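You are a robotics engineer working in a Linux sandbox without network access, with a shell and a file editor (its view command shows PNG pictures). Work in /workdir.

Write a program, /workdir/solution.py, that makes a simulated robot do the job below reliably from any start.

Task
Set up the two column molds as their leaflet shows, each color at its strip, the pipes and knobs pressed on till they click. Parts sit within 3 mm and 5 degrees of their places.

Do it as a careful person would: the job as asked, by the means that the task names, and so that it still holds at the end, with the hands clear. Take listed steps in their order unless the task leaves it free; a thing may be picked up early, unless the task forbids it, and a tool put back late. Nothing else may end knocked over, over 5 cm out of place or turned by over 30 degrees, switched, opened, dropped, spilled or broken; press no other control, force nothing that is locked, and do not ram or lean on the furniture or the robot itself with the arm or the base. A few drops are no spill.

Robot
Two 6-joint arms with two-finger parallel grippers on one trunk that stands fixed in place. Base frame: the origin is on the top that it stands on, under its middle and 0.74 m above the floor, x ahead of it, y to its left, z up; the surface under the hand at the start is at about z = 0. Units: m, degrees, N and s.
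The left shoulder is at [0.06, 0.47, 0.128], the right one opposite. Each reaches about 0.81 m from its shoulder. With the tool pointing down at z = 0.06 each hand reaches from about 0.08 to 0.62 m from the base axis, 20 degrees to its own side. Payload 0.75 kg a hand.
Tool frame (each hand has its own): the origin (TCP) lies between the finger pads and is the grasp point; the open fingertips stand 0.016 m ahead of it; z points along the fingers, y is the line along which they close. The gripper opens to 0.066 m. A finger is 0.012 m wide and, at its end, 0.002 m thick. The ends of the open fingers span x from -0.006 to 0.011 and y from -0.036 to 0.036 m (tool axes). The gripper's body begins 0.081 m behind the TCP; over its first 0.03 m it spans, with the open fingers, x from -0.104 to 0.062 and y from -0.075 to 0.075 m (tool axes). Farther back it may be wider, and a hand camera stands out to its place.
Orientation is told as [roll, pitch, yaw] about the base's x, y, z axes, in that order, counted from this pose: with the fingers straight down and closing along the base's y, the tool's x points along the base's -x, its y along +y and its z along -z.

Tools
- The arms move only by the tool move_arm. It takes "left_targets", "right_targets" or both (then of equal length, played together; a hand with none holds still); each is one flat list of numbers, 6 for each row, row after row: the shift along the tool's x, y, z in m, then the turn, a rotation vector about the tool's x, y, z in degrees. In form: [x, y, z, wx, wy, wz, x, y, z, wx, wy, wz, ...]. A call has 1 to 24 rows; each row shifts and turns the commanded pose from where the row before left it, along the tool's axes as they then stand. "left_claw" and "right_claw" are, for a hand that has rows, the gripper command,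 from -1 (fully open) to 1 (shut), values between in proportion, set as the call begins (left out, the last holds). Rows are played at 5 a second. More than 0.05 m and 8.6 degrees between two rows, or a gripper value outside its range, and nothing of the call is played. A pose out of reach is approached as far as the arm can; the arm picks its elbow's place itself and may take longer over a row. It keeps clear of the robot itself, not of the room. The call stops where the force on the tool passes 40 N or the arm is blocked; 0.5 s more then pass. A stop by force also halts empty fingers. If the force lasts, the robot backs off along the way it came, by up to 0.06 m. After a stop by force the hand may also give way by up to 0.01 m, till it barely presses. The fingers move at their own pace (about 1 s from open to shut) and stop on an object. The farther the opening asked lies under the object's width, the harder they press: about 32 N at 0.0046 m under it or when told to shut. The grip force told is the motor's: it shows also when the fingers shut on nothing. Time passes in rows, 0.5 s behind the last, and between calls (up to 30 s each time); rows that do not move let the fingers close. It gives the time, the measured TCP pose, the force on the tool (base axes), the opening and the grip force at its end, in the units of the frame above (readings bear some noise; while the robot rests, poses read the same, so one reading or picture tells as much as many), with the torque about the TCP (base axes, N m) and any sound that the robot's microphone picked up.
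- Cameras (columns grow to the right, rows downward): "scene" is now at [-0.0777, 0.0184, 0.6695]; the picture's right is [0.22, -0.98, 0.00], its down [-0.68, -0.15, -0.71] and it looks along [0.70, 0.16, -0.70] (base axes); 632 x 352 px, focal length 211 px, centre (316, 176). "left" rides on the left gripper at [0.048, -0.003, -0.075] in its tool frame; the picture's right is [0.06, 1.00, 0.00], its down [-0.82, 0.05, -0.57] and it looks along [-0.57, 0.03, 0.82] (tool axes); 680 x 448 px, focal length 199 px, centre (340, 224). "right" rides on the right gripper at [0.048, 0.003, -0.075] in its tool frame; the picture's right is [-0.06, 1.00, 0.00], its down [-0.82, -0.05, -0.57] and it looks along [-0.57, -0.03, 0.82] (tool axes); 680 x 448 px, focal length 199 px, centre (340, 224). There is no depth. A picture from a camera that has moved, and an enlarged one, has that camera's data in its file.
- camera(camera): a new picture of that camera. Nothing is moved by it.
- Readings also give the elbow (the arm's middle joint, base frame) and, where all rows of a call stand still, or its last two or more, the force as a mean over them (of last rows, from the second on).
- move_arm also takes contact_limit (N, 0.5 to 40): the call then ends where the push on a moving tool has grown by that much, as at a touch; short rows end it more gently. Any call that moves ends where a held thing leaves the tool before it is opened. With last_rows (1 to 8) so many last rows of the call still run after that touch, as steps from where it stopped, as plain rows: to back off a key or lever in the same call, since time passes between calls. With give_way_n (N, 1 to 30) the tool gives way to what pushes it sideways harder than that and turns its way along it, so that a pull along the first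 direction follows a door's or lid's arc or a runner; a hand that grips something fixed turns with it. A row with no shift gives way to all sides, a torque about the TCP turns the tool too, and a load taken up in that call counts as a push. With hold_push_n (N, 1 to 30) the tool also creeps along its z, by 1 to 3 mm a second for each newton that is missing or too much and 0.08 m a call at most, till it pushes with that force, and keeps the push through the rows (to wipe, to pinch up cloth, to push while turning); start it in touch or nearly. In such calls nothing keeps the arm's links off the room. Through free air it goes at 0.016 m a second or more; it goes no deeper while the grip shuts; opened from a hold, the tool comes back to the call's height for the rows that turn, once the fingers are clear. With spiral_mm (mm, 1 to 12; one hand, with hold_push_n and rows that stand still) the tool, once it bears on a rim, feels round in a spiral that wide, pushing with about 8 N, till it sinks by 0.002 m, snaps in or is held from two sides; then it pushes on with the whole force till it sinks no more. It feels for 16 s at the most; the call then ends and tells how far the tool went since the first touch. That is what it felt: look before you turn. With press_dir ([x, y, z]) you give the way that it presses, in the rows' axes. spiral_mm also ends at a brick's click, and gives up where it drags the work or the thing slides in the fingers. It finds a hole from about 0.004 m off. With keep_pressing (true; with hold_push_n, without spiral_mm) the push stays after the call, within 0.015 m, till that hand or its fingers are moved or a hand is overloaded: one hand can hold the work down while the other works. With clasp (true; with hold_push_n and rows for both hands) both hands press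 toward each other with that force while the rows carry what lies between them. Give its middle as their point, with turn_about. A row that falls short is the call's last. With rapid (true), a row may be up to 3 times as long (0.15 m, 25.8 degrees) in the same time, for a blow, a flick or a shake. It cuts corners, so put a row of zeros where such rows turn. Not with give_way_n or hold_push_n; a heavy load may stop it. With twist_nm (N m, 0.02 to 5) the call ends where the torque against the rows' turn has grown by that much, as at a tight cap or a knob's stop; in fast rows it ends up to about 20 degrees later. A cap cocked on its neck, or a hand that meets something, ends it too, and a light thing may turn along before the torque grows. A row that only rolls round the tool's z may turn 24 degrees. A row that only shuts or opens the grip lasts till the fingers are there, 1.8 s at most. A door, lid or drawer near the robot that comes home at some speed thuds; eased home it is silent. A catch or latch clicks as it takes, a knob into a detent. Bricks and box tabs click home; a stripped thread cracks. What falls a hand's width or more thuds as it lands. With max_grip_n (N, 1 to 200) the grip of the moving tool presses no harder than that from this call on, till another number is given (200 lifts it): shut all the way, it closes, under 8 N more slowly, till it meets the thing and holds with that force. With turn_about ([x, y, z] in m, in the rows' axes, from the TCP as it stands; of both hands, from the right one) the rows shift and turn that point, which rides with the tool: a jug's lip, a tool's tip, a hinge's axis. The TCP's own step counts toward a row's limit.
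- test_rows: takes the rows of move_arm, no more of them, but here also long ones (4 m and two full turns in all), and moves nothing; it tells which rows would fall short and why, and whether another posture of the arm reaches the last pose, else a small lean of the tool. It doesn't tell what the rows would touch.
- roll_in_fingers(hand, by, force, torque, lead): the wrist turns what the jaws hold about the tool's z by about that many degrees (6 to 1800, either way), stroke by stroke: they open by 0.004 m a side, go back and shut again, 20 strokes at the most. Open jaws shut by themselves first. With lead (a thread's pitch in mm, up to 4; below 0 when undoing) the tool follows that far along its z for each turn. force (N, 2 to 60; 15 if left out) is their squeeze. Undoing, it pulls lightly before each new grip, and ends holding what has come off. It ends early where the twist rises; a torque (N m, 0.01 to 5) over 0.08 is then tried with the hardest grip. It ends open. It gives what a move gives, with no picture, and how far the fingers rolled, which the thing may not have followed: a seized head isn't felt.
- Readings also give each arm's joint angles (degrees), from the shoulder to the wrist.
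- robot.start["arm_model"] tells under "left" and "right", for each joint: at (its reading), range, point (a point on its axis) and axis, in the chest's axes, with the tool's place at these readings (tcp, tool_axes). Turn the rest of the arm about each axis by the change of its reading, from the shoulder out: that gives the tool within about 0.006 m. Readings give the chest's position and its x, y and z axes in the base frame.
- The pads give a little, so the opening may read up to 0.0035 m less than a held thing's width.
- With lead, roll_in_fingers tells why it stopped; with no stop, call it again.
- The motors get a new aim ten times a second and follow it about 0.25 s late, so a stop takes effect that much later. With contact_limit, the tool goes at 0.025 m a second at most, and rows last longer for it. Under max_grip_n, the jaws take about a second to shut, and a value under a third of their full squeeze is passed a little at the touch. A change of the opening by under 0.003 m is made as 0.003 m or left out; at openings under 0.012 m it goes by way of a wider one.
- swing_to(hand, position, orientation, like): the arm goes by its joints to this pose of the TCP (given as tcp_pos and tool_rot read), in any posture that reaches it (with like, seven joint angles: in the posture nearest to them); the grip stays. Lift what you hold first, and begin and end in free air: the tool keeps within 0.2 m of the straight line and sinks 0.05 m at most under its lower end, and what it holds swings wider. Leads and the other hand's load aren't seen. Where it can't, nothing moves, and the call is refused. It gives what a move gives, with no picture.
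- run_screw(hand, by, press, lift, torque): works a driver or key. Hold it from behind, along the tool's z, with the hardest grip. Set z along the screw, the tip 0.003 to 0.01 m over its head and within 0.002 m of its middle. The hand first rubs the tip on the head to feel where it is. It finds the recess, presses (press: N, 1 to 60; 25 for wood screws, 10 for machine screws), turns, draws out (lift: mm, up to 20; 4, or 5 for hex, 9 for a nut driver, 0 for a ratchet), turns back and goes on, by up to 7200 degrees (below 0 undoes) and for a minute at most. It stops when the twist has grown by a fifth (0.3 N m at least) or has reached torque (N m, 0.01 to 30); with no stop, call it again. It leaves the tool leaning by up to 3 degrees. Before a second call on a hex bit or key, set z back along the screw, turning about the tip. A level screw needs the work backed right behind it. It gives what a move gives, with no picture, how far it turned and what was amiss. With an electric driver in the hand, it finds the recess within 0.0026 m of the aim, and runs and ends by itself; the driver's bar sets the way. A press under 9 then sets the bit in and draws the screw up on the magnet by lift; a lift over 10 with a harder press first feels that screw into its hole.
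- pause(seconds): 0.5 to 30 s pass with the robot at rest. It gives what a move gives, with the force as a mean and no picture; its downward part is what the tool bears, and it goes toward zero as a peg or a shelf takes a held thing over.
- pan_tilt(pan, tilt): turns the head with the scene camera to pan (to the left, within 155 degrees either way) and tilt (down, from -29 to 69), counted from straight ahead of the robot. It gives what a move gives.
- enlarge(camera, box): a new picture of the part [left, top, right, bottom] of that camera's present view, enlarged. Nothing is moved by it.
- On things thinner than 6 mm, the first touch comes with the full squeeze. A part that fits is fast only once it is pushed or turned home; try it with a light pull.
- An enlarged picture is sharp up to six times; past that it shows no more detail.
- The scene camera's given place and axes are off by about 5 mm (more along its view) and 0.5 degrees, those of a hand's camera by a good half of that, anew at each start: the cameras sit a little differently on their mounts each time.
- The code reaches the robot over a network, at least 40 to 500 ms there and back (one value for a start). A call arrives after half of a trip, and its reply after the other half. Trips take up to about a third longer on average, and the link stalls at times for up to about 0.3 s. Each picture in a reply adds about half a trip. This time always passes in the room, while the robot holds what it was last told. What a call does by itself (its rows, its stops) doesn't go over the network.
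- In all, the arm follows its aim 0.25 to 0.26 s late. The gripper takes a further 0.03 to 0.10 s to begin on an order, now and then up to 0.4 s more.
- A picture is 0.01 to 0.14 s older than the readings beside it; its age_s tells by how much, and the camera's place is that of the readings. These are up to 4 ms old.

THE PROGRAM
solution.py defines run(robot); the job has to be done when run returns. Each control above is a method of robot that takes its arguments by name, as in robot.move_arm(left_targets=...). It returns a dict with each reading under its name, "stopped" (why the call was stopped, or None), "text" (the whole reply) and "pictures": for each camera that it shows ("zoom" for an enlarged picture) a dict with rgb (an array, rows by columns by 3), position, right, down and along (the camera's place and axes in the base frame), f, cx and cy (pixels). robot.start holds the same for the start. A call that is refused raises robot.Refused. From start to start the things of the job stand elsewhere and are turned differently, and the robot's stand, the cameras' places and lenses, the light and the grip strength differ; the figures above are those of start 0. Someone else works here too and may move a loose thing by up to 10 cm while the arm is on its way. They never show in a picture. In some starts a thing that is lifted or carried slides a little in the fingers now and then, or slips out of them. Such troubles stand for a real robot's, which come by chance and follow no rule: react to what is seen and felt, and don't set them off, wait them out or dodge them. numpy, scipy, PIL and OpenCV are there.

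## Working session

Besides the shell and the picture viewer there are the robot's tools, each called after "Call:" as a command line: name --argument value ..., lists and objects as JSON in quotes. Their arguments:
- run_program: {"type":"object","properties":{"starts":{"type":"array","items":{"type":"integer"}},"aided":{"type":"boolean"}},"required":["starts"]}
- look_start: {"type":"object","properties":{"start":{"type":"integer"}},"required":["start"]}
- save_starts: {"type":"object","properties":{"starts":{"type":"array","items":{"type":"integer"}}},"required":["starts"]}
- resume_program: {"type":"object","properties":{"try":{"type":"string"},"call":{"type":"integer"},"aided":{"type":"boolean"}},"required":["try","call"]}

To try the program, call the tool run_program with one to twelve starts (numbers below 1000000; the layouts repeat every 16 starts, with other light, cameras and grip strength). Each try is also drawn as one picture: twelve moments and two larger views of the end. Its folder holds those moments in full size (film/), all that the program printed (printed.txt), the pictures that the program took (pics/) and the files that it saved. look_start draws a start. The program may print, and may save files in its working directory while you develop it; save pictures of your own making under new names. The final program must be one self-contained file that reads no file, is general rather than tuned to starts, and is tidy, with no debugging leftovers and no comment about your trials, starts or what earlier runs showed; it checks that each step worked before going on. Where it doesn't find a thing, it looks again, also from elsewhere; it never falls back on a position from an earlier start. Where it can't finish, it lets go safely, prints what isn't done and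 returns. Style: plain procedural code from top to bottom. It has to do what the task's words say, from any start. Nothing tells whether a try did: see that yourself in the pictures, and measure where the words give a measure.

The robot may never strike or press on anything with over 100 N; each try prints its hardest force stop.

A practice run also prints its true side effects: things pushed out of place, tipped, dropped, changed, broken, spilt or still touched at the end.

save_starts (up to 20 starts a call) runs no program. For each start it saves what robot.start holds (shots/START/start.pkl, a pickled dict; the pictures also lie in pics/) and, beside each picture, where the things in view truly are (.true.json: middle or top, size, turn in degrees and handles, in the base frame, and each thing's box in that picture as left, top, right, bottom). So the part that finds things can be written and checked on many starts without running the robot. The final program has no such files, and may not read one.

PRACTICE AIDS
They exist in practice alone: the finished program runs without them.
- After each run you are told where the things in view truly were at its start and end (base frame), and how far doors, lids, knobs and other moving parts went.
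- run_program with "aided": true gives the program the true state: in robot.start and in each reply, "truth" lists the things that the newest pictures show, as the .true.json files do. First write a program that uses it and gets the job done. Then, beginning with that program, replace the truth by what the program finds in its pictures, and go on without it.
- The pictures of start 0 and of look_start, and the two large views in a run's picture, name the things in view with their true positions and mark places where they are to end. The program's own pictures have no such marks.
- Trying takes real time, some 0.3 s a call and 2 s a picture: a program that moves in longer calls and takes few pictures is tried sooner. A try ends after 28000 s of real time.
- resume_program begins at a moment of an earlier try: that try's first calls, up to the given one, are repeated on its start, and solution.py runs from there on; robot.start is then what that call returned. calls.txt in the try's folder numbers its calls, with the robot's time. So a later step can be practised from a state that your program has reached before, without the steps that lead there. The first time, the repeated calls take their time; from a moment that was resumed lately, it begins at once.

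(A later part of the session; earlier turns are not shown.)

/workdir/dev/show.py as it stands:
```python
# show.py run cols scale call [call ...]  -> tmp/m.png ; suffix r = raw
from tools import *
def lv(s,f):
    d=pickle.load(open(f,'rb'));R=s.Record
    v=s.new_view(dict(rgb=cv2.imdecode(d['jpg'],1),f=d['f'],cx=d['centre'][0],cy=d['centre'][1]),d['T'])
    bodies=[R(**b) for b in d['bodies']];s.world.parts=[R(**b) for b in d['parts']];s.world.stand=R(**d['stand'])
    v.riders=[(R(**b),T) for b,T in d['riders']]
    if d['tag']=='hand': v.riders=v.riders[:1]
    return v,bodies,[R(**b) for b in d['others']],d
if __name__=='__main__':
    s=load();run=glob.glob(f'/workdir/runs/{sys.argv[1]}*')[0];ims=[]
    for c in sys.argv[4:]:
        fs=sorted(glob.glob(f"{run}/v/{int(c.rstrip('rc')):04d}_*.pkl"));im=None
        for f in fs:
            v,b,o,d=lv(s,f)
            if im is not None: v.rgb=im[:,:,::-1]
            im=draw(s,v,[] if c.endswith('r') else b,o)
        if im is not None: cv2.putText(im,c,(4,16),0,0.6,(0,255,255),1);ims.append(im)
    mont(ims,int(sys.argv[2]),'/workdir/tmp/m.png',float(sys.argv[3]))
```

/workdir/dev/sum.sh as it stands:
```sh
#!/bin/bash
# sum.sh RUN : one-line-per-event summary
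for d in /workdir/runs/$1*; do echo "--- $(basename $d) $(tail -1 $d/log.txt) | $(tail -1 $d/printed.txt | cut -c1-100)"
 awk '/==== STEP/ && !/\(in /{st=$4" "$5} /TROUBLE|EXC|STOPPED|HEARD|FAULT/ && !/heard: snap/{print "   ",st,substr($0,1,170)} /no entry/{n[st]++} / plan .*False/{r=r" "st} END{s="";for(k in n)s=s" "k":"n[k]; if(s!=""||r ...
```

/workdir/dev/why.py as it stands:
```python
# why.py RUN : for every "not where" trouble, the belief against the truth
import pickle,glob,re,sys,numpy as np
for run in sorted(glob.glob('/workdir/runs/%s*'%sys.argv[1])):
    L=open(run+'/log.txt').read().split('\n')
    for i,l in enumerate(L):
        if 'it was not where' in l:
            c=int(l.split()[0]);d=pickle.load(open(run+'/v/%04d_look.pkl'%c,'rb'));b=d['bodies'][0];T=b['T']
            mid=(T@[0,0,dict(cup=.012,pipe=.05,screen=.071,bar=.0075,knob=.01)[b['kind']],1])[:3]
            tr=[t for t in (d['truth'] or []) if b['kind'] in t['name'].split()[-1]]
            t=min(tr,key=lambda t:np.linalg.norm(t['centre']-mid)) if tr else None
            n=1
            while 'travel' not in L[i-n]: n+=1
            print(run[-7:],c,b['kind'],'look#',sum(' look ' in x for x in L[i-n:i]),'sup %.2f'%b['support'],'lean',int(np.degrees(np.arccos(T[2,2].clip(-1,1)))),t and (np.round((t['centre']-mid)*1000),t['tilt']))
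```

Call:
run_program --starts '[16,18,19,24,25,28,29,30]' --aided true

```text
start 16: the program ran to its end; ended at 681 s after 423 calls; force stops 0; side effects: none; picture: runs/029_start16/film.png
truly, at the start (base frame, m): pipe end cup middle [0.311, 0.25, 0.012], turned 103.0 degrees; pink flower screen middle [0.512, 0.382, 0.071], turned 28.0 degrees; pipe end cup middle [0.229, -0.046, 0.012], turned 151.0 degrees; blue star screen middle [0.243, 0.098, 0.071], turned -139.0 degrees; wooden guide bar middle [0.479, 0.126, 0.008], turned -76.0 degrees; clear mold pipe middle [0.415, 0.265, 0.025], turned -173.0 degrees; pink pull knob middle [0.198, 0.163, 0.01], turned -142.0 degrees; clear mold pipe middle [0.4, -0.091, 0.025], turned -161.0 degrees; blue pull knob middle [0.28, 0.035, 0.01], turned -100.0 degrees; column mold stand middle [0.365, 0.1, 0.011], turned -90.0 degrees; heart block middle [0.375, -0.2, 0.014], turned -93.0 degrees; letter n block middle [0.305, -0.2, 0.014], turned -94.0 degrees; letter o block middle [0.375, -0.255, 0.014], turned -87.0 degrees; letter p block middle [0.305, -0.255, 0.014], turned -85.0 degrees; column mold leaflet middle [0.629, 0.1, 0.133], turned -90.0 degrees; red clamp nut middle [0.27, -0.35, 0.007], turned 0.0 degrees
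truly, at the end (base frame, m): pipe end cup middle [0.364, 0.146, 0.024], turned 102.0 degrees; pink flower screen middle [0.512, 0.382, 0.071], turned 28.0 degrees; pipe end cup middle [0.365, 0.055, 0.024], turned 180.0 degrees; blue star screen middle [0.314, 0.018, 0.013], turned -146.0 degrees; wooden guide bar middle [0.479, 0.126, 0.008], turned -76.0 degrees; clear mold pipe middle [0.364, 0.146, 0.068], turned 32.0 degrees; pink pull knob middle [0.198, 0.163, 0.01], turned -142.0 degrees; clear mold pipe middle [0.365, 0.055, 0.068], turned 40.0 degrees; blue pull knob middle [0.277, 0.032, 0.01], turned -101.0 degrees; embosser bed middle [0.365, -0.39, 0.022], turned -90.0 degrees; red clamp nut middle [0.27, -0.43, 0.007], turned 0.0 degrees; clamp frame middle [0.47, -0.39, 0.005], turned -90.0 degrees; embosser leaflet middle [0.629, -0.39, 0.133], turned -90.0 degrees; red clamp nut middle [0.27, -0.35, 0.007], turned 0.0 degrees; letter o block middle [0.375, -0.255, 0.014], turned -87.0 degrees; letter p block middle [0.305, -0.255, 0.014], turned -85.0 degrees
Trouble: it slipped out of the fingers
Trouble: it can't be reached
Trouble: it can't be reached
Trouble: it can't be reached
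Trouble: it can't be reached
Trouble: it can't be reached
Trouble: the fingers missed it
Trouble: the fingers missed it
Trouble: the fingers missed it
Trouble: the fingers missed it
Not done: blue screen, pink screen, bar, blue knob, pink knob

start 18: the program ran to its end; ended at 697 s after 425 calls; force stops 0; side effects: none; picture: runs/029_start18/film.png
truly, at the start (base frame, m): pipe end cup middle [0.166, 0.183, 0.012], turned -35.0 degrees; pink flower screen middle [0.366, 0.272, 0.071], turned 143.0 degrees; pipe end cup middle [0.329, -0.047, 0.012], turned -17.0 degrees; blue star screen middle [0.168, -0.016, 0.071], turned -137.0 degrees; wooden guide bar middle [0.481, 0.136, 0.008], turned -101.0 degrees; clear mold pipe middle [0.484, 0.372, 0.025], turned 89.0 degrees; pink pull knob middle [0.219, 0.266, 0.01], turned -23.0 degrees; clear mold pipe middle [0.436, -0.089, 0.025], turned 19.0 degrees; blue pull knob middle [0.243, 0.031, 0.01], turned -36.0 degrees; column mold stand middle [0.365, 0.1, 0.011], turned -90.0 degrees; letter n block middle [0.305, -0.2, 0.014], turned -94.0 degrees; heart block middle [0.375, -0.2, 0.014], turned -93.0 degrees; letter p block middle [0.305, -0.255, 0.014], turned -85.0 degrees; letter o block middle [0.375, -0.255, 0.014], turned -87.0 degrees; column mold leaflet middle [0.621, 0.103, 0.133], turned -90.0 degrees; red clamp nut middle [0.27, -0.35, 0.007], turned 0.0 degrees
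truly, at the end (base frame, m): pipe end cup middle [0.365, 0.145, 0.024], turned -7.0 degrees; pink flower screen middle [0.366, 0.145, 0.089], turned 130.0 degrees; pipe end cup middle [0.365, 0.053, 0.024], turned 155.0 degrees; blue star screen middle [0.365, 0.052, 0.089], turned 178.0 degrees; wooden guide bar middle [0.457, 0.111, 0.02], turned -138.0 degrees; clear mold pipe middle [0.365, 0.145, 0.068], turned 33.0 degrees; pink pull knob middle [0.219, 0.266, 0.01], turned -23.0 degrees; clear mold pipe middle [0.365, 0.053, 0.068], turned -141.0 degrees; blue pull knob middle [0.243, 0.031, 0.01], turned -36.0 degrees; embosser bed middle [0.365, -0.39, 0.022], turned -90.0 degrees; red clamp nut middle [0.27, -0.43, 0.007], turned 0.0 degrees; clamp frame middle [0.47, -0.39, 0.005], turned -90.0 degrees; embosser leaflet middle [0.629, -0.39, 0.133], turned -90.0 degrees; red clamp nut middle [0.27, -0.35, 0.007], turned 0.0 degrees; letter o block middle [0.375, -0.255, 0.014], turned -87.0 degrees; letter p block middle [0.305, -0.255, 0.014], turned -85.0 degrees
Trouble: it slipped out of the fingers
Trouble: it slipped out of the fingers
Trouble: it slipped out of the fingers
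Trouble: it was not where it had been seen
Trouble: it can't be reached
Trouble: it was not where it had been seen
EXC TypeError("'NoneType' object is not subscriptable")

start 19: the program ran to its end; ended at 1061 s after 691 calls; force stops 3, the hardest at 42 N; side effects: none; picture: runs/029_start19/film.png
truly, at the start (base frame, m): pipe end cup middle [0.263, 0.26, 0.012], turned 31.0 degrees; pink flower screen middle [0.157, 0.079, 0.071], turned 159.0 degrees; pipe end cup middle [0.316, -0.134, 0.012], turned -166.0 degrees; blue star screen middle [0.472, 0.059, 0.071], turned -143.0 degrees; wooden guide bar middle [0.336, 0.376, 0.008], turned 23.0 degrees; clear mold pipe middle [0.476, 0.278, 0.05], turned -89.0 degrees; pink pull knob middle [0.27, 0.165, 0.01], turned -66.0 degrees; clear mold pipe middle [0.427, -0.105, 0.025], turned 128.0 degrees; blue pull knob middle [0.193, -0.03, 0.01], turned -110.0 degrees; embosser bed middle [0.365, -0.39, 0.022], turned -90.0 degrees; clamp frame middle [0.47, -0.39, 0.005], turned -90.0 degrees; red clamp nut middle [0.27, -0.43, 0.007], turned 0.0 degrees; red clamp nut middle [0.27, -0.35, 0.007], turned 0.0 degrees; embosser leaflet middle [0.629, -0.39, 0.133], turned -90.0 degrees; letter o block middle [0.375, -0.255, 0.014], turned -87.0 degrees; letter p block middle [0.305, -0.255, 0.014], turned -85.0 degrees
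truly, at the end (base frame, m): pipe end cup middle [0.366, 0.146, 0.024], turned 25.0 degrees; pink flower screen middle [0.049, 0.102, 0.013], turned 31.0 degrees; pipe end cup middle [0.365, 0.054, 0.024], turned -160.0 degrees; blue star screen middle [0.365, 0.054, 0.089], turned -134.0 degrees; wooden guide bar middle [0.336, 0.376, 0.008], turned 23.0 degrees; clear mold pipe middle [0.366, 0.146, 0.068], turned -130.0 degrees; pink pull knob middle [0.27, 0.165, 0.01], turned -66.0 degrees; clear mold pipe middle [0.365, 0.054, 0.068], turned 175.0 degrees; blue pull knob middle [0.193, -0.03, 0.01], turned -110.0 degrees; embosser bed middle [0.365, -0.39, 0.022], turned -90.0 degrees; embosser leaflet middle [0.629, -0.39, 0.133], turned -90.0 degrees; red clamp nut middle [0.27, -0.43, 0.007], turned 0.0 degrees; clamp frame middle [0.47, -0.39, 0.005], turned -90.0 degrees; red clamp nut middle [0.27, -0.35, 0.007], turned 0.0 degrees; letter o block middle [0.375, -0.255, 0.014], turned -87.0 degrees; letter p block middle [0.305, -0.255, 0.014], turned -85.0 degrees
Trouble: it was not where it had been seen
Trouble: it was not where it had been seen
Trouble: it was not where it had been seen
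Trouble: it was not where it had been seen
Trouble: it was not where it had been seen
Trouble: it was not where it had been seen
Trouble: it was not where it had been seen
Trouble: it slipped out of the fingers
Trouble: it slipped out of the fingers
Trouble: it was not where it had been seen
Trouble: it doesn't click
Trouble: it can't be set down as it is held
Trouble: it was not where it had been seen
Trouble: it was not where it had been seen
Trouble: it slipped out of the fingers
Trouble: it was not where it had been seen
Trouble: it was not where it had been seen
Trouble: it slipped out of the fingers
Trouble: it can't be reached
Trouble: it can't be reached
Trouble: it can't be reached
Trouble: it can't be reached
Trouble: it was not where it had been seen
Trouble: it can't be found
Trouble: it can't be reached
Not done: pink screen, bar, blue knob, pink knob

start 24: the program ran to its end; ended at 950 s after 635 calls; force stops 0; side effects: none; picture: runs/029_start24/film.png
truly, at the start (base frame, m): pipe end cup middle [0.176, 0.191, 0.012], turned 40.0 degrees; pink flower screen middle [0.363, 0.452, 0.071], turned -8.0 degrees; pipe end cup middle [0.315, 0.039, 0.012], turned 76.0 degrees; blue star screen middle [0.441, -0.07, 0.071], turned 156.0 degrees; wooden guide bar middle [0.234, 0.375, 0.008], turned -8.0 degrees; clear mold pipe middle [0.472, 0.312, 0.025], turned 75.0 degrees; pink pull knob middle [0.209, 0.298, 0.01], turned 170.0 degrees; clear mold pipe middle [0.434, 0.05, 0.025], turned -178.0 degrees; blue pull knob middle [0.202, 0.064, 0.01], turned -165.0 degrees; embosser bed middle [0.365, -0.29, 0.022], turned -90.0 degrees; red clamp nut middle [0.27, -0.33, 0.007], turned 0.0 degrees; clamp frame middle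 [0.47, -0.29, 0.005], turned -90.0 degrees; embosser leaflet middle [0.629, -0.29, 0.133], turned -90.0 degrees; red clamp nut middle [0.27, -0.25, 0.007], turned 0.0 degrees; column mold stand middle [0.365, 0.2, 0.011], turned -90.0 degrees; letter o block middle [0.375, -0.155, 0.014], turned -87.0 degrees
truly, at the end (base frame, m): pipe end cup middle [0.365, 0.245, 0.024], turned 70.0 degrees; pink flower screen middle [0.386, 0.545, 0.013], turned -14.0 degrees; pipe end cup middle [0.366, 0.154, 0.024], turned 75.0 degrees; blue star screen middle [0.366, 0.153, 0.089], turned -128.0 degrees; wooden guide bar middle [0.234, 0.375, 0.008], turned -8.0 degrees; clear mold pipe middle [0.366, 0.154, 0.068], turned -108.0 degrees; pink pull knob middle [0.209, 0.298, 0.01], turned 170.0 degrees; clear mold pipe middle [0.365, 0.245, 0.068], turned 62.0 degrees; blue pull knob middle [0.202, 0.064, 0.01], turned -165.0 degrees; embosser bed middle [0.365, -0.29, 0.022], turned -90.0 degrees; red clamp nut middle [0.27, -0.33, 0.007], turned 0.0 degrees; embosser leaflet middle [0.629, -0.29, 0.133], turned -90.0 degrees; clamp frame middle [0.47, -0.29, 0.005], turned -90.0 degrees; red clamp nut middle [0.27, -0.25, 0.007], turned 0.0 degrees; column mold stand middle [0.365, 0.2, 0.011], turned -90.0 degrees; column mold leaflet middle [0.629, 0.2, 0.133], turned -90.0 degrees
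Trouble: it slipped out of the fingers
Trouble: it can't be reached
Trouble: it can't be reached
Trouble: it can't be reached
Trouble: it can't be reached
Trouble: it can't be found
Trouble: it can't be found
Trouble: it can't be found
Trouble: it can't be found
Trouble: the fingers missed it
Not done: pink screen, bar, blue knob, pink knob

start 25: the program ran to its end; ended at 1020 s after 579 calls; force stops 0; side effects: none; picture: runs/029_start25/film.png
truly, at the start (base frame, m): pipe end cup middle [0.233, 0.265, 0.012], turned 163.0 degrees; pink flower screen middle [0.202, 0.082, 0.071], turned 5.0 degrees; pipe end cup middle [0.209, -0.029, 0.012], turned 48.0 degrees; blue star screen middle [0.271, -0.124, 0.071], turned -146.0 degrees; wooden guide bar middle [0.417, 0.105, 0.008], turned -70.0 degrees; clear mold pipe middle [0.384, 0.266, 0.025], turned 17.0 degrees; pink pull knob middle [0.235, 0.173, 0.01], turned 92.0 degrees; clear mold pipe middle [0.397, -0.06, 0.025], turned 31.0 degrees; blue pull knob middle [0.115, -0.031, 0.01], turned 178.0 degrees; column mold stand middle [0.315, 0.1, 0.011], turned -90.0 degrees; heart block middle [0.325, -0.2, 0.014], turned -93.0 degrees; letter n block middle [0.255, -0.2, 0.014], turned -94.0 degrees; column mold leaflet middle [0.579, 0.1, 0.133], turned -90.0 degrees; letter o block middle [0.325, -0.255, 0.014], turned -87.0 degrees; letter p block middle [0.255, -0.255, 0.014], turned -85.0 degrees; red clamp nut middle [0.22, -0.35, 0.007], turned 0.0 degrees
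truly, at the end (base frame, m): pipe end cup middle [0.315, 0.146, 0.024], turned 173.0 degrees; pink flower screen middle [0.164, 0.186, 0.013], turned 22.0 degrees; pipe end cup middle [0.315, 0.053, 0.024], turned 81.0 degrees; blue star screen middle [0.316, 0.053, 0.089], turned -132.0 degrees; wooden guide bar middle [0.417, 0.105, 0.008], turned -70.0 degrees; clear mold pipe middle [0.315, 0.053, 0.068], turned 33.0 degrees; pink pull knob middle [0.235, 0.173, 0.01], turned 92.0 degrees; clear mold pipe middle [0.315, 0.146, 0.068], turned 24.0 degrees; blue pull knob middle [0.115, -0.031, 0.01], turned 178.0 degrees; embosser leaflet middle [0.579, -0.39, 0.133], turned -90.0 degrees; clamp frame middle [0.42, -0.39, 0.005], turned -90.0 degrees; embosser bed middle [0.315, -0.39, 0.022], turned -90.0 degrees; red clamp nut middle [0.22, -0.43, 0.007], turned 0.0 degrees; red clamp nut middle [0.22, -0.35, 0.007], turned 0.0 degrees; letter o block middle [0.325, -0.255, 0.014], turned -87.0 degrees; letter p block middle [0.255, -0.255, 0.014], turned -85.0 degrees
Trouble: it slipped out of the fingers
Trouble: it doesn't sit in its place
Trouble: it slipped out of the fingers
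Trouble: it can't be reached
Trouble: it can't be reached
Trouble: it can't be reached
Trouble: it can't be reached
Trouble: it was not where it had been seen
Trouble: it was not where it had been seen
Trouble: it can't be found
Trouble: it can't be found
Trouble: it can't be reached
Not done: pink screen, bar, blue knob, pink knob

start 28: the program ran to its end; ended at 878 s after 533 calls; force stops 0; side effects: none; picture: runs/029_start28/film.png
truly, at the start (base frame, m): pipe end cup middle [0.098, 0.219, 0.012], turned 127.0 degrees; pink flower screen middle [0.216, 0.313, 0.071], turned 48.0 degrees; pipe end cup middle [0.134, -0.087, 0.012], turned -50.0 degrees; blue star screen middle [0.205, 0.084, 0.071], turned -115.0 degrees; wooden guide bar middle [0.419, 0.075, 0.008], turned 78.0 degrees; clear mold pipe middle [0.407, 0.287, 0.025], turned -114.0 degrees; pink pull knob middle [0.215, 0.142, 0.01], turned -62.0 degrees; clear mold pipe middle [0.358, -0.122, 0.025], turned -34.0 degrees; blue pull knob middle [0.262, -0.056, 0.01], turned 107.0 degrees; heart block middle [0.325, -0.2, 0.014], turned -93.0 degrees; column mold stand middle [0.315, 0.1, 0.011], turned -90.0 degrees; letter n block middle [0.255, -0.2, 0.014], turned -94.0 degrees; column mold leaflet middle [0.579, 0.1, 0.133], turned -90.0 degrees; letter o block middle [0.325, -0.255, 0.014], turned -87.0 degrees; letter p block middle [0.255, -0.255, 0.014], turned -85.0 degrees; red clamp nut middle [0.22, -0.35, 0.007], turned 0.0 degrees
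truly, at the end (base frame, m): pipe end cup middle [0.314, 0.147, 0.024], turned 177.0 degrees; pink flower screen middle [0.216, 0.313, 0.071], turned 48.0 degrees; pipe end cup middle [0.315, 0.054, 0.024], turned -15.0 degrees; blue star screen middle [0.283, -0.061, 0.012], turned -151.0 degrees; wooden guide bar middle [0.419, 0.075, 0.008], turned 78.0 degrees; clear mold pipe middle [0.315, 0.054, 0.068], turned -137.0 degrees; pink pull knob middle [0.215, 0.142, 0.01], turned -62.0 degrees; clear mold pipe middle [0.314, 0.147, 0.068], turned 30.0 degrees; blue pull knob middle [0.263, -0.056, 0.01], turned 107.0 degrees; embosser leaflet middle [0.579, -0.39, 0.133], turned -90.0 degrees; embosser bed middle [0.315, -0.39, 0.022], turned -90.0 degrees; clamp frame middle [0.42, -0.39, 0.005], turned -90.0 degrees; red clamp nut middle [0.22, -0.43, 0.007], turned 0.0 degrees; red clamp nut middle [0.22, -0.35, 0.007], turned 0.0 degrees; letter o block middle [0.325, -0.255, 0.014], turned -87.0 degrees; letter p block middle [0.255, -0.255, 0.014], turned -85.0 degrees
Trouble: it slipped out of the fingers
Trouble: it was not where it had been seen
Trouble: it slipped out of the fingers
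Trouble: it can't be reached
Trouble: it can't be reached
Trouble: it can't be reached
Trouble: it can't be reached
Trouble: it can't be found
Trouble: it can't be reached
Trouble: it was not where it had been seen
Trouble: it can't be found
Trouble: it can't be found
Not done: blue screen, pink screen, bar, blue knob, pink knob

start 29: the program ran to its end; ended at 747 s after 479 calls; force stops 0; side effects: none; picture: runs/029_start29/film.png
truly, at the start (base frame, m): pipe end cup middle [0.257, 0.162, 0.012], turned -64.0 degrees; pink flower screen middle [0.379, 0.251, 0.071], turned -53.0 degrees; pipe end cup middle [0.165, 0.017, 0.012], turned -118.0 degrees; blue star screen middle [0.476, 0.187, 0.071], turned -145.0 degrees; wooden guide bar middle [0.325, 0.375, 0.008], turned 170.0 degrees; clear mold pipe middle [0.456, 0.338, 0.025], turned 90.0 degrees; pink pull knob middle [0.148, 0.172, 0.01], turned -39.0 degrees; clear mold pipe middle [0.411, -0.04, 0.025], turned 9.0 degrees; blue pull knob middle [0.28, -0.042, 0.01], turned 88.0 degrees; embosser bed middle [0.365, -0.39, 0.022], turned -90.0 degrees; clamp frame middle [0.47, -0.39, 0.005], turned -90.0 degrees; red clamp nut middle [0.27, -0.43, 0.007], turned 0.0 degrees; red clamp nut middle [0.27, -0.35, 0.007], turned 0.0 degrees; embosser leaflet middle [0.629, -0.39, 0.133], turned -90.0 degrees; letter o block middle [0.375, -0.255, 0.014], turned -87.0 degrees; letter p block middle [0.305, -0.255, 0.014], turned -85.0 degrees
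truly, at the end (base frame, m): 
Trouble: it slipped out of the fingers
Trouble: it slipped out of the fingers
Trouble: it was not where it had been seen
Trouble: it slipped out of the fingers
Trouble: it slipped out of the fingers
Trouble: it slipped out of the fingers
Trouble: it can't be reached
Trouble: it lies the other way round
Trouble: it can't be reached
Trouble: it lies the other way round
Trouble: it can't be reached
Trouble: it lies the other way round
Trouble: it can't be reached
Trouble: it lies the other way round
Trouble: it can't be reached
Not done: pink knob

start 30: the program ran to its end; ended at 1008 s after 596 calls; force stops 0; side effects: none; picture: runs/029_start30/film.png
truly, at the start (base frame, m): pipe end cup middle [0.117, 0.227, 0.012], turned 127.0 degrees; pink flower screen middle [0.273, 0.132, 0.071], turned -112.0 degrees; pipe end cup middle [0.46, -0.132, 0.012], turned -115.0 degrees; blue star screen middle [0.263, 0.012, 0.071], turned 125.0 degrees; wooden guide bar middle [0.446, 0.003, 0.008], turned 99.0 degrees; clear mold pipe middle [0.45, 0.301, 0.025], turned -59.0 degrees; pink pull knob middle [0.154, 0.096, 0.01], turned 51.0 degrees; clear mold pipe middle [0.367, -0.032, 0.025], turned -91.0 degrees; blue pull knob middle [0.215, 0.229, 0.01], turned -8.0 degrees; heart block middle [0.375, -0.15, 0.014], turned -93.0 degrees; letter n block middle [0.305, -0.15, 0.014], turned -94.0 degrees; letter o block middle [0.375, -0.205, 0.014], turned -87.0 degrees; letter p block middle [0.305, -0.205, 0.014], turned -85.0 degrees; column mold stand middle [0.365, 0.15, 0.011], turned -90.0 degrees; red clamp nut middle [0.27, -0.3, 0.007], turned 0.0 degrees; embosser bed middle [0.365, -0.34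, 0.022], turned -90.0 degrees
truly, at the end (base frame, m): pipe end cup middle [0.365, 0.105, 0.024], turned 145.0 degrees; pink flower screen middle [0.273, 0.132, 0.071], turned -112.0 degrees; pipe end cup middle [0.364, 0.196, 0.024], turned -71.0 degrees; blue star screen middle [0.325, -0.128, 0.013], turned -139.0 degrees; wooden guide bar middle [0.446, 0.003, 0.008], turned 99.0 degrees; clear mold pipe middle [0.364, 0.196, 0.068], turned 36.0 degrees; pink pull knob middle [0.154, 0.096, 0.01], turned 51.0 degrees; clear mold pipe middle [0.365, 0.105, 0.068], turned 21.0 degrees; blue pull knob middle [0.215, 0.229, 0.01], turned -8.0 degrees; embosser bed middle [0.365, -0.34, 0.022], turned -90.0 degrees; red clamp nut middle [0.27, -0.38, 0.007], turned 0.0 degrees; embosser leaflet middle [0.629, -0.34, 0.133], turned -90.0 degrees; clamp frame middle [0.47, -0.34, 0.005], turned -90.0 degrees; red clamp nut middle [0.27, -0.3, 0.007], turned 0.0 degrees; letter o block middle [0.375, -0.205, 0.014], turned -87.0 degrees; letter p block middle [0.305, -0.205, 0.014], turned -85.0 degrees
Trouble: it was not where it had been seen
Trouble: it slipped out of the fingers
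Trouble: it slipped out of the fingers
Trouble: it slipped out of the fingers
Trouble: it slipped out of the fingers
Trouble: it slipped out of the fingers
Trouble: it can't be reached
Trouble: it can't be reached
Trouble: it can't be reached
Trouble: it can't be reached
Trouble: it was not where it had been seen
Trouble: it can't be found
Trouble: it can't be found
Trouble: it can't be found
Trouble: it can't be found
Not done: blue screen, pink screen, bar, blue knob, pink knob
```

```bash
cd /workdir; dev/sum.sh 029 | grep -v -E "slipped|reached|be found" | cut -c1-150; grep -A12 EXC runs/029_start18/log.txt | tail -14; python3 dev/why.py 029
```

```text
--- 029_start16 423 END clock 680.90 real 829 | Not done: blue screen, pink screen, bar, blue knob, pink knob
    (screen blue) 220 FAULT screen 0.00
    (screen blue) 353 TROUBLE the fingers missed it
    (screen blue) 377 TROUBLE the fingers missed it
    (screen blue) 399 TROUBLE the fingers missed it
    (screen blue) 421 TROUBLE the fingers missed it
    misses relays (pipe blue)
--- 029_start18 425 END clock 682.90 real 980 | EXC TypeError("'NoneType' object is not subscriptable")
    (pipe pink) 190 FAULT pipe 0.080
    (pipe pink) 192 HEARD heard: thud
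    (screen blue) 244 FAULT screen 0.080
    (screen blue) 246 HEARD heard: thud
    (bar None) 363 FAULT bar 0.080
    (bar None) 365 HEARD heard: thud
    (bar None) 376 TROUBLE it was not where it had been seen
    (bar None) 400 TROUBLE it was not where it had been seen
    (bar None) 425 EXC 
    misses relays (pipe blue) (screen blue) (bar None) (bar None)
--- 029_start19 691 END clock 1061.00 real 1322 | Not done: pink screen, bar, blue knob, pink knob
    (pipe blue) 125 TROUBLE it was not where it had been seen
    (pipe blue) 134 TROUBLE it was not where it had been seen
    (pipe blue) 148 TROUBLE it was not where it had been seen
    (pipe blue) 162 TROUBLE it was not where it had been seen
    (pipe blue) 174 TROUBLE it was not where it had been seen
    (pipe blue) 189 TROUBLE it was not where it had been seen
    (pipe blue) 203 TROUBLE it was not where it had been seen
    (pipe blue) 221 FAULT pipe 0.00
    (pipe pink) 282 FAULT pipe 0.080
    (pipe pink) 284 HEARD heard: thud
    (pipe pink) 295 TROUBLE it was not where it had been seen
    (pipe pink) 340 STOPPED stopped in row 2 (left hand): the force on the tool passed its limit at 40 N (the readings are from after the stop); the c
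    (pipe pink) 347 STOPPED stopped in row 2 (left hand): the force on the tool passed its limit at 42 N (the readings are from after the stop); the c
    (pipe pink) 348 STOPPED stopped in row 13 (left hand): the force on the tool passed its limit at 40 N (the readings are from after the stop); the 
    (pipe pink) 350 TROUBLE it doesn't click
    (pipe pink) 356 TROUBLE it can't be set down as it is held
    (pipe pink) 376 TROUBLE it was not where it had been seen
    (screen blue) 439 TROUBLE it was not where it had been seen
    (screen blue) 483 STOPPED stopped in row 12 (left hand): the held thing left the tool; the commanded pose is now the measured one
    (screen pink) 497 TROUBLE it was not where it had been seen
    (screen pink) 506 TROUBLE it was not where it had been seen
    (screen pink) 524 FAULT screen 0.00
    (screen pink) 601 TROUBLE it was not where it had been seen
    misses (pipe pink):2 relays (pipe blue)
--- 029_start24 635 END clock 950.00 real 1318 | Not done: pink screen, bar, blue knob, pink knob
    (screen pink) 261 FAULT screen 0.00
    (screen pink) 633 TROUBLE the fingers missed it
    misses (screen blue):2 relays (pipe blue) (screen pink)
--- 029_start25 579 END clock 1019.90 real 1390 | Not done: pink screen, bar, blue knob, pink knob
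    (pipe blue) 105 FAULT pipe 0.00
    (screen blue) 262 TROUBLE it doesn't sit in its place
    (screen pink) 283 FAULT screen 0.00
    (screen pink) 372 TROUBLE it was not where it had been seen
    (screen pink) 431 TROUBLE it was not where it had been seen
    misses relays (pipe pink)
--- 029_start28 533 END clock 877.60 real 1133 | Not done: blue screen, pink screen, bar, blue knob, pink knob
    (cup pink) 82 FAULT cup 0.00
    (pipe blue) 122 TROUBLE it was not where it had been seen
    (screen blue) 211 FAULT screen 0.030
    (screen blue) 213 HEARD heard: thud
    (screen blue) 421 TROUBLE it was not where it had been seen
--- 029_start29 479 END clock 746.40 real 911 | Not done: pink knob
    (cup blue) 47 FAULT cup 0.00
    (cup pink) 94 FAULT cup 0.080
    (cup pink) 96 HEARD heard: thud
    (pipe blue) 135 TROUBLE it was not where it had been seen
    (screen pink) 256 FAULT screen 0.00
    (knob blue) 372 FAULT knob 0.00
    (knob pink) 424 FAULT knob 0.00
    (knob pink) 438 TROUBLE it lies the other way round
    (knob pink) 450 TROUBLE it lies the other way round
    (knob pink) 462 TROUBLE it lies the other way round
    (knob pink) 474 TROUBLE it lies the other way round
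    misses relays (pipe blue) (screen pink)
--- 029_start30 596 END clock 1008.00 real 1374 | Not done: blue screen, pink screen, bar, blue knob, pink knob
    (cup blue) 40 TROUBLE it was not where it had been seen
    (cup blue) 74 FAULT cup 0.00
    (cup blue) 95 STOPPED stopped in row 5 (left hand): the held thing left the tool; the commanded pose is now the measured one
    (cup blue) 95 HEARD heard: thud
    (cup pink) 170 STOPPED stopped in row 6 (left hand): the held thing left the tool; the commanded pose is now the measured one
    (cup pink) 170 HEARD heard: thud
    (pipe blue) 229 FAULT pipe 0.00
    (screen blue) 313 FAULT screen 0.030
    (screen blue) 392 TROUBLE it was not where it had been seen
    misses (cup pink):1 relays (cup pink)
425 EXC 
    scores = edge_scores(view, body, shifted(body.T, shifts), others)
  File "solution.py", line 566, in edge_scores
    points, _, normals = visible_edges(view, body, [body, *others])
                         ~~~~~~~~~~~~~^^^^^^^^^^^^^^^^^^^^^^^^^^^^^
  File "solution.py", line 475, in visible_edges
    edges = outline(body, eye, 4 * length(eye) / view.f)
  File "solution.py", line 358, in outline
    if not any(part.placed and length(part.T[:2, 3] - carry(body.T, [0, y, 0])[:2]) < 0.01 for part in world.parts):
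           ~~~^^^^^^^^^^^^^^^^^^^^^^^^^^^^^^^^^^^^^^^^^^^^^^^^^^^^^^^^^^^^^^^^^^^^^^^^^^^^^^^^^^^^^^^^^^^^^^^^^^^^^
  File "solution.py", line 358, in <genexpr>
    if not any(part.placed and length(part.T[:2, 3] - carry(body.T, [0, y, 0])[:2]) < 0.01 for part in world.parts):
                                      ~~~~~~^^^^^^^
start18 376 bar look# 2 sup 0.52 lean 0 (array([-14., -10.,  12.]), 169)
start18 400 bar look# 2 sup 0.59 lean 0 (array([-16., -11.,  12.]), 169)
start19 125 pipe look# 1 sup 0.44 lean 90 (array([-6., 12.,  2.]), 90)
start19 134 pipe look# 1 sup 0.44 lean 89 (array([0., 4., 2.]), 90)
start19 148 pipe look# 1 sup 0.42 lean 89 (array([-1.,  5.,  2.]), 90)
start19 162 pipe look# 1 sup 0.28 lean 89 (array([-31., -19.,  26.]), 0)
start19 174 pipe look# 1 sup 0.35 lean 89 (array([-9., 25., -0.]), 90)
start19 189 pipe look# 2 sup 0.55 lean 0 (array([5., 2., 2.]), 0)
start19 203 pipe look# 1 sup 0.49 lean 90 (array([ 4., -2.,  3.]), 90)
start19 295 pipe look# 1 sup 0.64 lean 89 (array([-2., -2.,  1.]), 90)
start19 376 pipe look# 1 sup 0.62 lean 90 (array([-2., -1.,  2.]), 90)
start19 439 screen look# 1 sup 0.69 lean 0 (array([ 1., -3.,  1.]), 0)
start19 497 screen look# 1 sup 0.55 lean 0 (array([1., 7., 0.]), 0)
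start19 506 screen look# 1 sup 0.64 lean 0 (array([-1.,  8.,  0.]), 0)
start19 601 screen look# 1 sup 0.42 lean 0 (array([-50.,  29., -58.]), 97)
start25 372 screen look# 2 sup 0.40 lean 0 (array([-23.,  37., -58.]), 97)
start25 431 screen look# 1 sup 0.23 lean 0 (array([-23.,  74., -58.]), 97)
start28 122 pipe look# 1 sup 0.63 lean 90 (array([ 2., -1.,  1.]), 90)
start28 421 screen look# 1 sup 0.28 lean 0 (array([ 35., -52., -59.]), 97)
start29 135 pipe look# 1 sup 0.10 lean 90 (array([-66., -32.,   1.]), 90)
start30 40 cup look# 2 sup 0.13 lean 0 (array([  8., -79.,  -1.]), 0)
start30 392 screen look# 1 sup 0.42 lean 0 (array([ 27., -52., -58.]), 97)
```

```bash
cd /workdir && grep -E ' (look|search|plan|lens|TROUBLE|calibrated) ' runs/029_start19/log.txt | awk '$1<=300' | cut -c1-140 | grep -v -E 'search (knob|bar|screen|cup)' | head -90; cd dev; python3 show.py 029_start19 3 0.62 125 134 148 162 189 295 376 439 497
```

```text
0 lens right [-0.5 -0.0 1.1 0.5 0.8 -0.1] 0.99
1 lens left [0.3 0.5 -0.5 3.7 1.2 1.5] 1.00
7 search stand None [0.366 0.097 0.008] 0.289 1.00 1.00 195.33
18 search pipe grey [0.430 -0.106 0.024] 90.01 0.81 0.81 67.31
19 search pipe grey [0.452 -0.355 0.025] 90.00 0.404 0.578 0.629
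20 search pipe grey [0.505 0.287 0.025] 90.00 0.602 0.602 32.94
22 plan cup blue right -7.50 3.93 True
25 calibrated right 1 [0.3 0.6 -0.2 -3.4 -1.3 1.2 -0.0 -0.1 0.0] [-7.4 2.6 -0.7] [0.088 -0.019 0.012] [0.007 0.040 0.017] 0.373
28 calibrated right 2 [0.8 -0.1 0.2 -3.4 -0.9 1.7 -0.1 -0.2 0.0] [-2.2 4.7 -2.1] [0.203 -0.105 0.010] [0.231 0.119 0.131] 0.436
31 calibrated right 3 [0.8 0.1 0.0 -3.7 -0.9 2.0 -0.1 -0.2 0.0] [-2.3 4.2 -1.9] [-0.009 -0.059 -0.003] [0.434 0.240 0.179] 0.432
34 calibrated right 4 [0.8 0.1 -0.0 -3.7 -0.9 2.0 -0.1 -0.2 0.0] [-2.5 4.1 -1.9] [-0.018 -0.054 -0.016] [0.510 0.330 0.169] 0.406
36 calibrated right 5 [0.8 0.1 0.1 -3.7 -0.9 2.0 -0.1 -0.2 0.0] [-2.4 4.4 -1.9] [-0.027 -0.051 -0.029] [0.565 0.418 0.231] 0.397
39 calibrated right 6 [0.8 0.1 0.0 -3.7 -0.8 2.0 -0.1 -0.2 0.0] [-2.5 4.1 -1.9] [-0.008 -0.062 -0.020] [0.580 0.362 0.262] 0.390
42 look cup [0.150 -0.201 0.102] [0.0 1.1 0.4] 1.00 259
44 look cup [0.1 -0.1 -1.4] [0.180 -0.066 0.058] 1.00 246
47 look cup [0.032 -0.009 0.432] [0.073 -0.006 -0.200] 1.00 227
68 plan cup pink left 0.00 2.36 True
75 calibrated left 1 [-1.3 1.3 -1.1 -0.3 6.1 1.0 0.0 -0.1 0.0] [-13.4 -8.8 0.7] [0.112 0.008 -0.025] [0.001 0.062 -0.053] 0.642
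79 calibrated left 2 [-2.7 4.5 -0.8 3.1 1.0 1.1 -0.6 -0.6 0.0] [-8.9 -4.3 20.8] [0.371 -0.291 -0.052] [-0.51 0.23 -0.75] 2.29
83 calibrated left 3 [-1.7 6.3 -3.4 4.7 1.3 2.8 -0.6 -0.6 0.0] [-11.4 7.8 17.2] [-0.48 0.69 0.19] [0.6 -1.4 -0.5] 2.50
88 calibrated left 4 [-2.8 5.7 -1.8 3.8 1.4 2.0 -0.8 -1.2 0.0] [-7.4 -1.6 18.3] [0.020 0.553 0.211] [0.3 -1.5 -0.3] 2.53
90 calibrated left 5 [-2.4 5.1 -1.7 3.6 1.3 2.6 -0.9 -1.2 0.0] [-6.2 -1.1 16.0] [0.190 0.405 0.193] [0.4 -1.4 -0.7] 2.53
92 calibrated left 6 [-2.2 4.7 -1.7 3.6 1.5 3.2 -1.5 -1.0 0.0] [-4.7 -0.3 11.4] [-0.314 0.596 0.219] [-0.3 -1.6 -0.9] 2.56
95 look cup [0.025 -0.095 -0.350] [-4.3 -5.8 0.8] 0.83 263
97 look cup [0.405 0.220 -0.441] [-1.7 -0.3 2.3] 0.99 251
100 look cup [0.308 0.088 0.131] [-0.79 0.23 0.20] 0.99 231
122 plan pipe blue left 60.00 0.96 True
125 look pipe [-0.0 -0.0 -2.5] [2.0 -11.6 -1.3] 0.437 199
125 TROUBLE it was not where it had been seen
131 search pipe grey [0.430 -0.106 0.024] 90.00 0.651 0.80 41.78
131 plan pipe blue left 52.50 1.30 True
134 look pipe [0.0 0.0 -2.1] [-4.3 -3.6 -1.6] 0.438 153
134 TROUBLE it was not where it had been seen
140 search pipe grey [0.430 -0.106 0.024] 90.00 0.498 0.80 16.26
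141 search pipe grey [0.452 -0.360 0.025] 90.00 0.384 0.578 -2.49
142 search pipe grey [0.444 -0.126 0.025] 90.00 0.434 0.434 5.64
143 search pipe grey [0.418 -0.084 0.050] 0.001 0.268 0.287 -22.72
144 search pipe grey [0.441 -0.131 0.050] 0.002 0.149 0.191 -41.69
145 search pipe grey [0.371 -0.096 0.050] 0.001 0.168 0.255 -40.96
145 plan pipe blue left 52.50 1.39 True
148 look pipe [0.0 0.0 -2.1] [-3.1 -5.0 -1.5] 0.421 152
148 TROUBLE it was not where it had been seen
154 search pipe grey [0.430 -0.106 0.024] 90.00 0.349 0.80 -8.49
155 search pipe grey [0.452 -0.356 0.025] 90.00 0.368 0.554 -4.97
156 search pipe grey [0.444 -0.126 0.025] 90.00 0.442 0.442 6.84
157 search pipe grey [0.418 -0.084 0.050] 0.002 0.264 0.284 -23.37
158 search pipe grey [0.443 -0.132 0.050] 0.001 0.131 0.181 -44.66
159 search pipe grey [0.371 -0.096 0.050] 0.001 0.176 0.272 -39.50
159 plan pipe blue left 97.50 8.15 False
162 look pipe [0.0 -0.0 2.4] [2.9 7.6 -0.6] 0.282 174
162 TROUBLE it was not where it had been seen
168 search pipe grey [0.452 -0.360 0.025] 90.00 0.396 0.589 -0.566
169 search pipe grey [0.505 0.287 0.025] 90.00 0.459 0.609 9.69
170 search pipe grey [0.452 -0.345 0.025] 90.00 0.328 0.504 -11.16
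171 search pipe grey [0.481 0.277 0.050] 0.031 0.92 0.92 81.47
171 plan pipe blue left 52.50 2.44 True
174 look pipe [0.0 0.0 -3.9] [-10.2 -5.8 0.4] 0.347 150
174 TROUBLE it was not where it had been seen
179 search pipe grey [0.430 -0.106 0.024] 90.01 0.348 0.80 -8.67
180 search pipe grey [0.452 -0.360 0.025] 90.00 0.397 0.605 -0.385
181 search pipe grey [0.444 -0.126 0.025] 90.00 0.295 0.445 -17.22
182 search pipe grey [0.418 -0.084 0.050] 0.003 0.271 0.291 -22.19
183 search pipe grey [0.440 -0.131 0.050] 0.004 0.160 0.202 -39.92
184 search pipe grey [0.372 -0.096 0.050] 0.002 0.179 0.272 -39.01
184 plan pipe blue left 52.50 2.06 True
187 look pipe [0.2 0.1 3.6] [-10.2 -0.1 -0.8] 0.629 194
189 look pipe [0.2 -0.1 -4.9] [1.0 -0.2 -1.4] 0.549 162
189 TROUBLE it was not where it had been seen
195 search pipe grey [0.430 -0.106 0.024] 90.00 0.337 0.79 -10.47
196 search pipe grey [0.452 -0.360 0.025] 90.00 0.389 0.589 -1.62
197 search pipe grey [0.444 -0.126 0.025] 90.00 0.284 0.434 -19.02
198 search pipe grey [0.418 -0.084 0.050] 0.006 0.252 0.270 -25.41
199 search pipe grey [0.481 0.277 0.050] 0.034 0.94 0.94 84.83
200 search pipe grey [0.430 -0.106 0.024] 90.00 0.81 0.81 68.51
200 plan pipe blue left 60.00 1.57 True
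203 look pipe [-0.2 -0.1 -2.1] [-8.2 2.7 -2.3] 0.492 179
203 TROUBLE it was not where it had been seen
209 search pipe grey [0.430 -0.106 0.024] 90.00 0.648 0.80 41.18
209 plan pipe blue right 52.50 1.87 True
212 look pipe [0.078 0.059 -0.264] [0.170 0.367 0.455] 0.92 153
214 look pipe [0.132 0.101 -0.058] [-0.71 0.70 0.12] 0.88 173
217 look pipe [0.055 0.042 0.014] [0.058 0.021 -0.063] 0.87 176
222 TROUBLE it slipped out of the fingers
228 search pipe grey [0.434 -0.107 0.024] 90.00 0.79 0.79 64.91
228 plan pipe blue right 52.50 2.08 True
231 look pipe [0.043 0.034 -0.150] [0.07 0.64 0.64] 0.94 150
233 look pipe [0.140 0.109 0.017] [-0.77 0.55 -0.13] 0.84 174
235 look pipe [-0.074 -0.058 0.248] [0.526 0.179 0.428] 0.93 176
262 plan pipe pink left 52.50 1.43 True
265 look pipe [0.2 0.2 3.0] [-10.0 0.2 -0.8] 0.608 194
```

View /workdir/tmp/m.png

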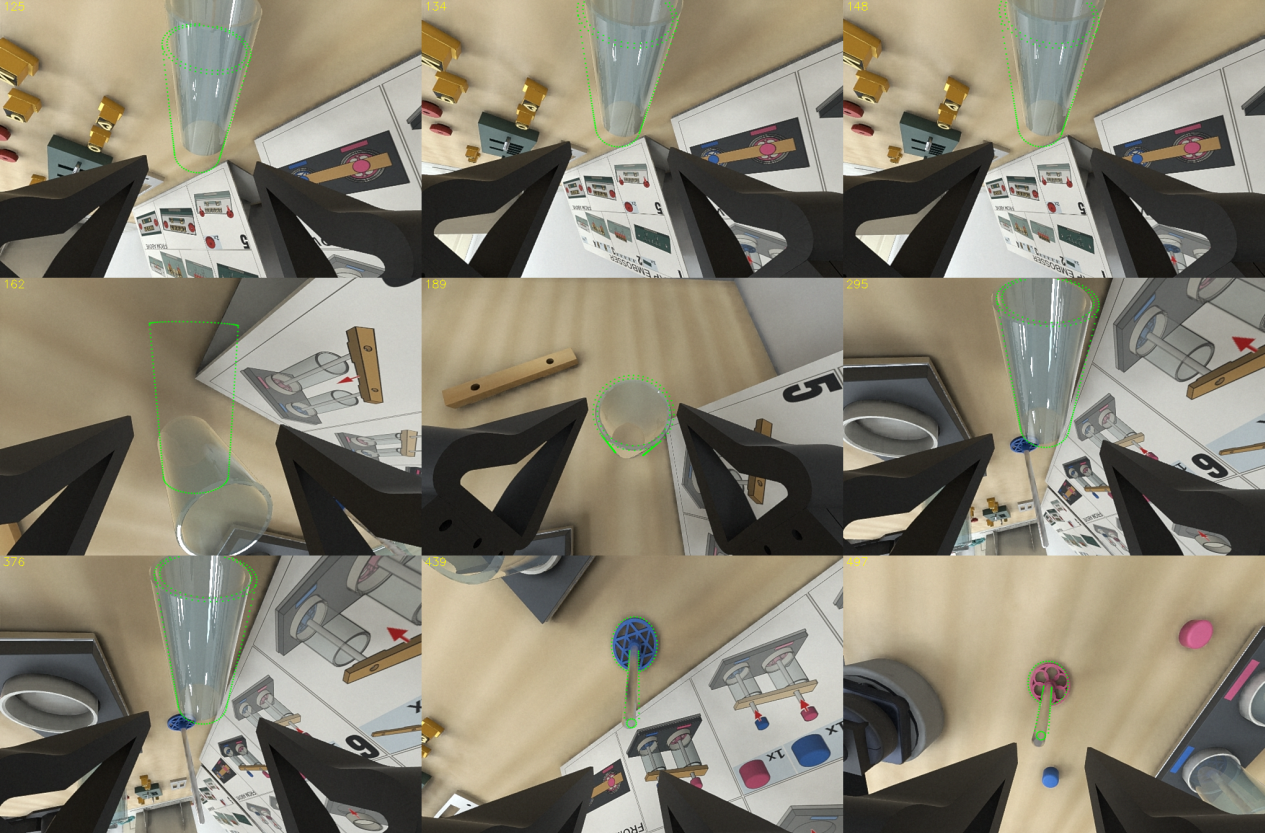

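```bash
cd /workdir && awk '$1>=69 && $1<=92' runs/029_start19/log.txt | grep -v calibrated | cut -c1-140; for d in runs/01[89]_* runs/020_* runs/02[89]_*; do grep calibrated $d/log.txt | awk -v d=$(basename $d) '$4==6{printf "%s:%s ", substr(d,1,3) substr(d,10),$NF}'; done; cd dev; python3 show.py 029_start19 3 0.62 74 75 78 79 82 83
```

```text
69   travel 1 [0.113 0.056 -0.056] [-0.5 0.1 -2.5]
70 sight [-2.3 3.9 2.4] [2.7 4.9 0.2] ((stand 143 0.510))
71 sight [-0.3 1.4 -0.1] [5.1 1.1 1.4] ((stand 449 0.499))
73   travel 1 [-0.057 -0.005 0.001] [-1.0 -0.3 0.9]
74 sight [2.3 -1.2 5.6] [-1.4 4.5 1.4] ((stand 146 0.527))
75 sight [0.5 -1.4 1.0] [1.6 -4.5 1.2] ((stand 464 0.519))
77   travel 1 [-0.062 -0.214 0.117] [0.03 0.74 0.77]
78 sight [-3.5 -0.3 6.2] [19.2 2.1 5.4] ((stand 126 0.97))
79 sight [0.01 0.69 -0.15] [3.5 -0.5 -0.5] ((stand 352 0.98))
81   travel 1 [0.330 0.231 0.039] [-0.8 1.4 -1.5]
82 sight [-3.1 0.3 1.4] [9.1 2.3 -3.0] ((stand 170 0.99))
83 sight [-0.024 0.009 -0.022] [0.070 -0.035 -0.357] ((stand 420 0.99))
85   travel 1 [0.157 -0.378 0.071] [-0.7 -1.0 0.6]
86 sight [1.6 -0.8 1.2] [7.8 -3.6 3.4] ((stand 488 0.498))
87   travel 1 [-0.127 -0.117 -0.128] [-0.7 -1.5 0.4]
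88 sight [2.1 -2.8 0.4] [1.4 1.6 0.8] ((stand 496 0.617))
89   travel 1 [-0.263 -0.026 0.125] [0.333 -0.316 -0.508]
90 sight [-0.5 -0.5 1.4] [-1.0 -0.1 4.3] ((stand 496 0.80))
91   travel 1 [-0.065 0.145 -0.281] [-0.65 0.29 -0.67]
92 sight [-2.0 0.3 0.3] [-1.4 4.2 -4.9] ((stand 518 1.00))
0180:0.509 0181:0.374 0182:0.435 0183:0.431 0187:0.452 0187:0.445 0188:0.628 0190:0.520 0190:1.57 0192:0.419 0192:1.98 0193:0.507 0193:0.609 0194:1.75 0194:1.34 0196:0.450 0196:1.15 0198:0.376 02010:0.369 02010:1.57 02011:0.512 02011:0.71 02012:0.443 02012:0.558 02013:0.473 02014:0.478 02014:0.529 02015:1.75 02015:1.54 0205:0.506 0209:0.460 0209:1.79 02811:0.529 02817:0.623 02821:0.480 02822:0.488 02822:0.86 02823:0.688 02823:0.334 02826:0.452 02826:0.96 02831:1.96 0284:1.39 0284:1.87 02916:0.452 02916:1.17 02918:0.380 02918:0.539 02919:0.390 02919:2.56 02924:0.379 02924:0.481 02925:0.513 02925:1.15 02928:0.569 02928:1.39 02929:0.435 02930:0.428 02930:0.480 
```

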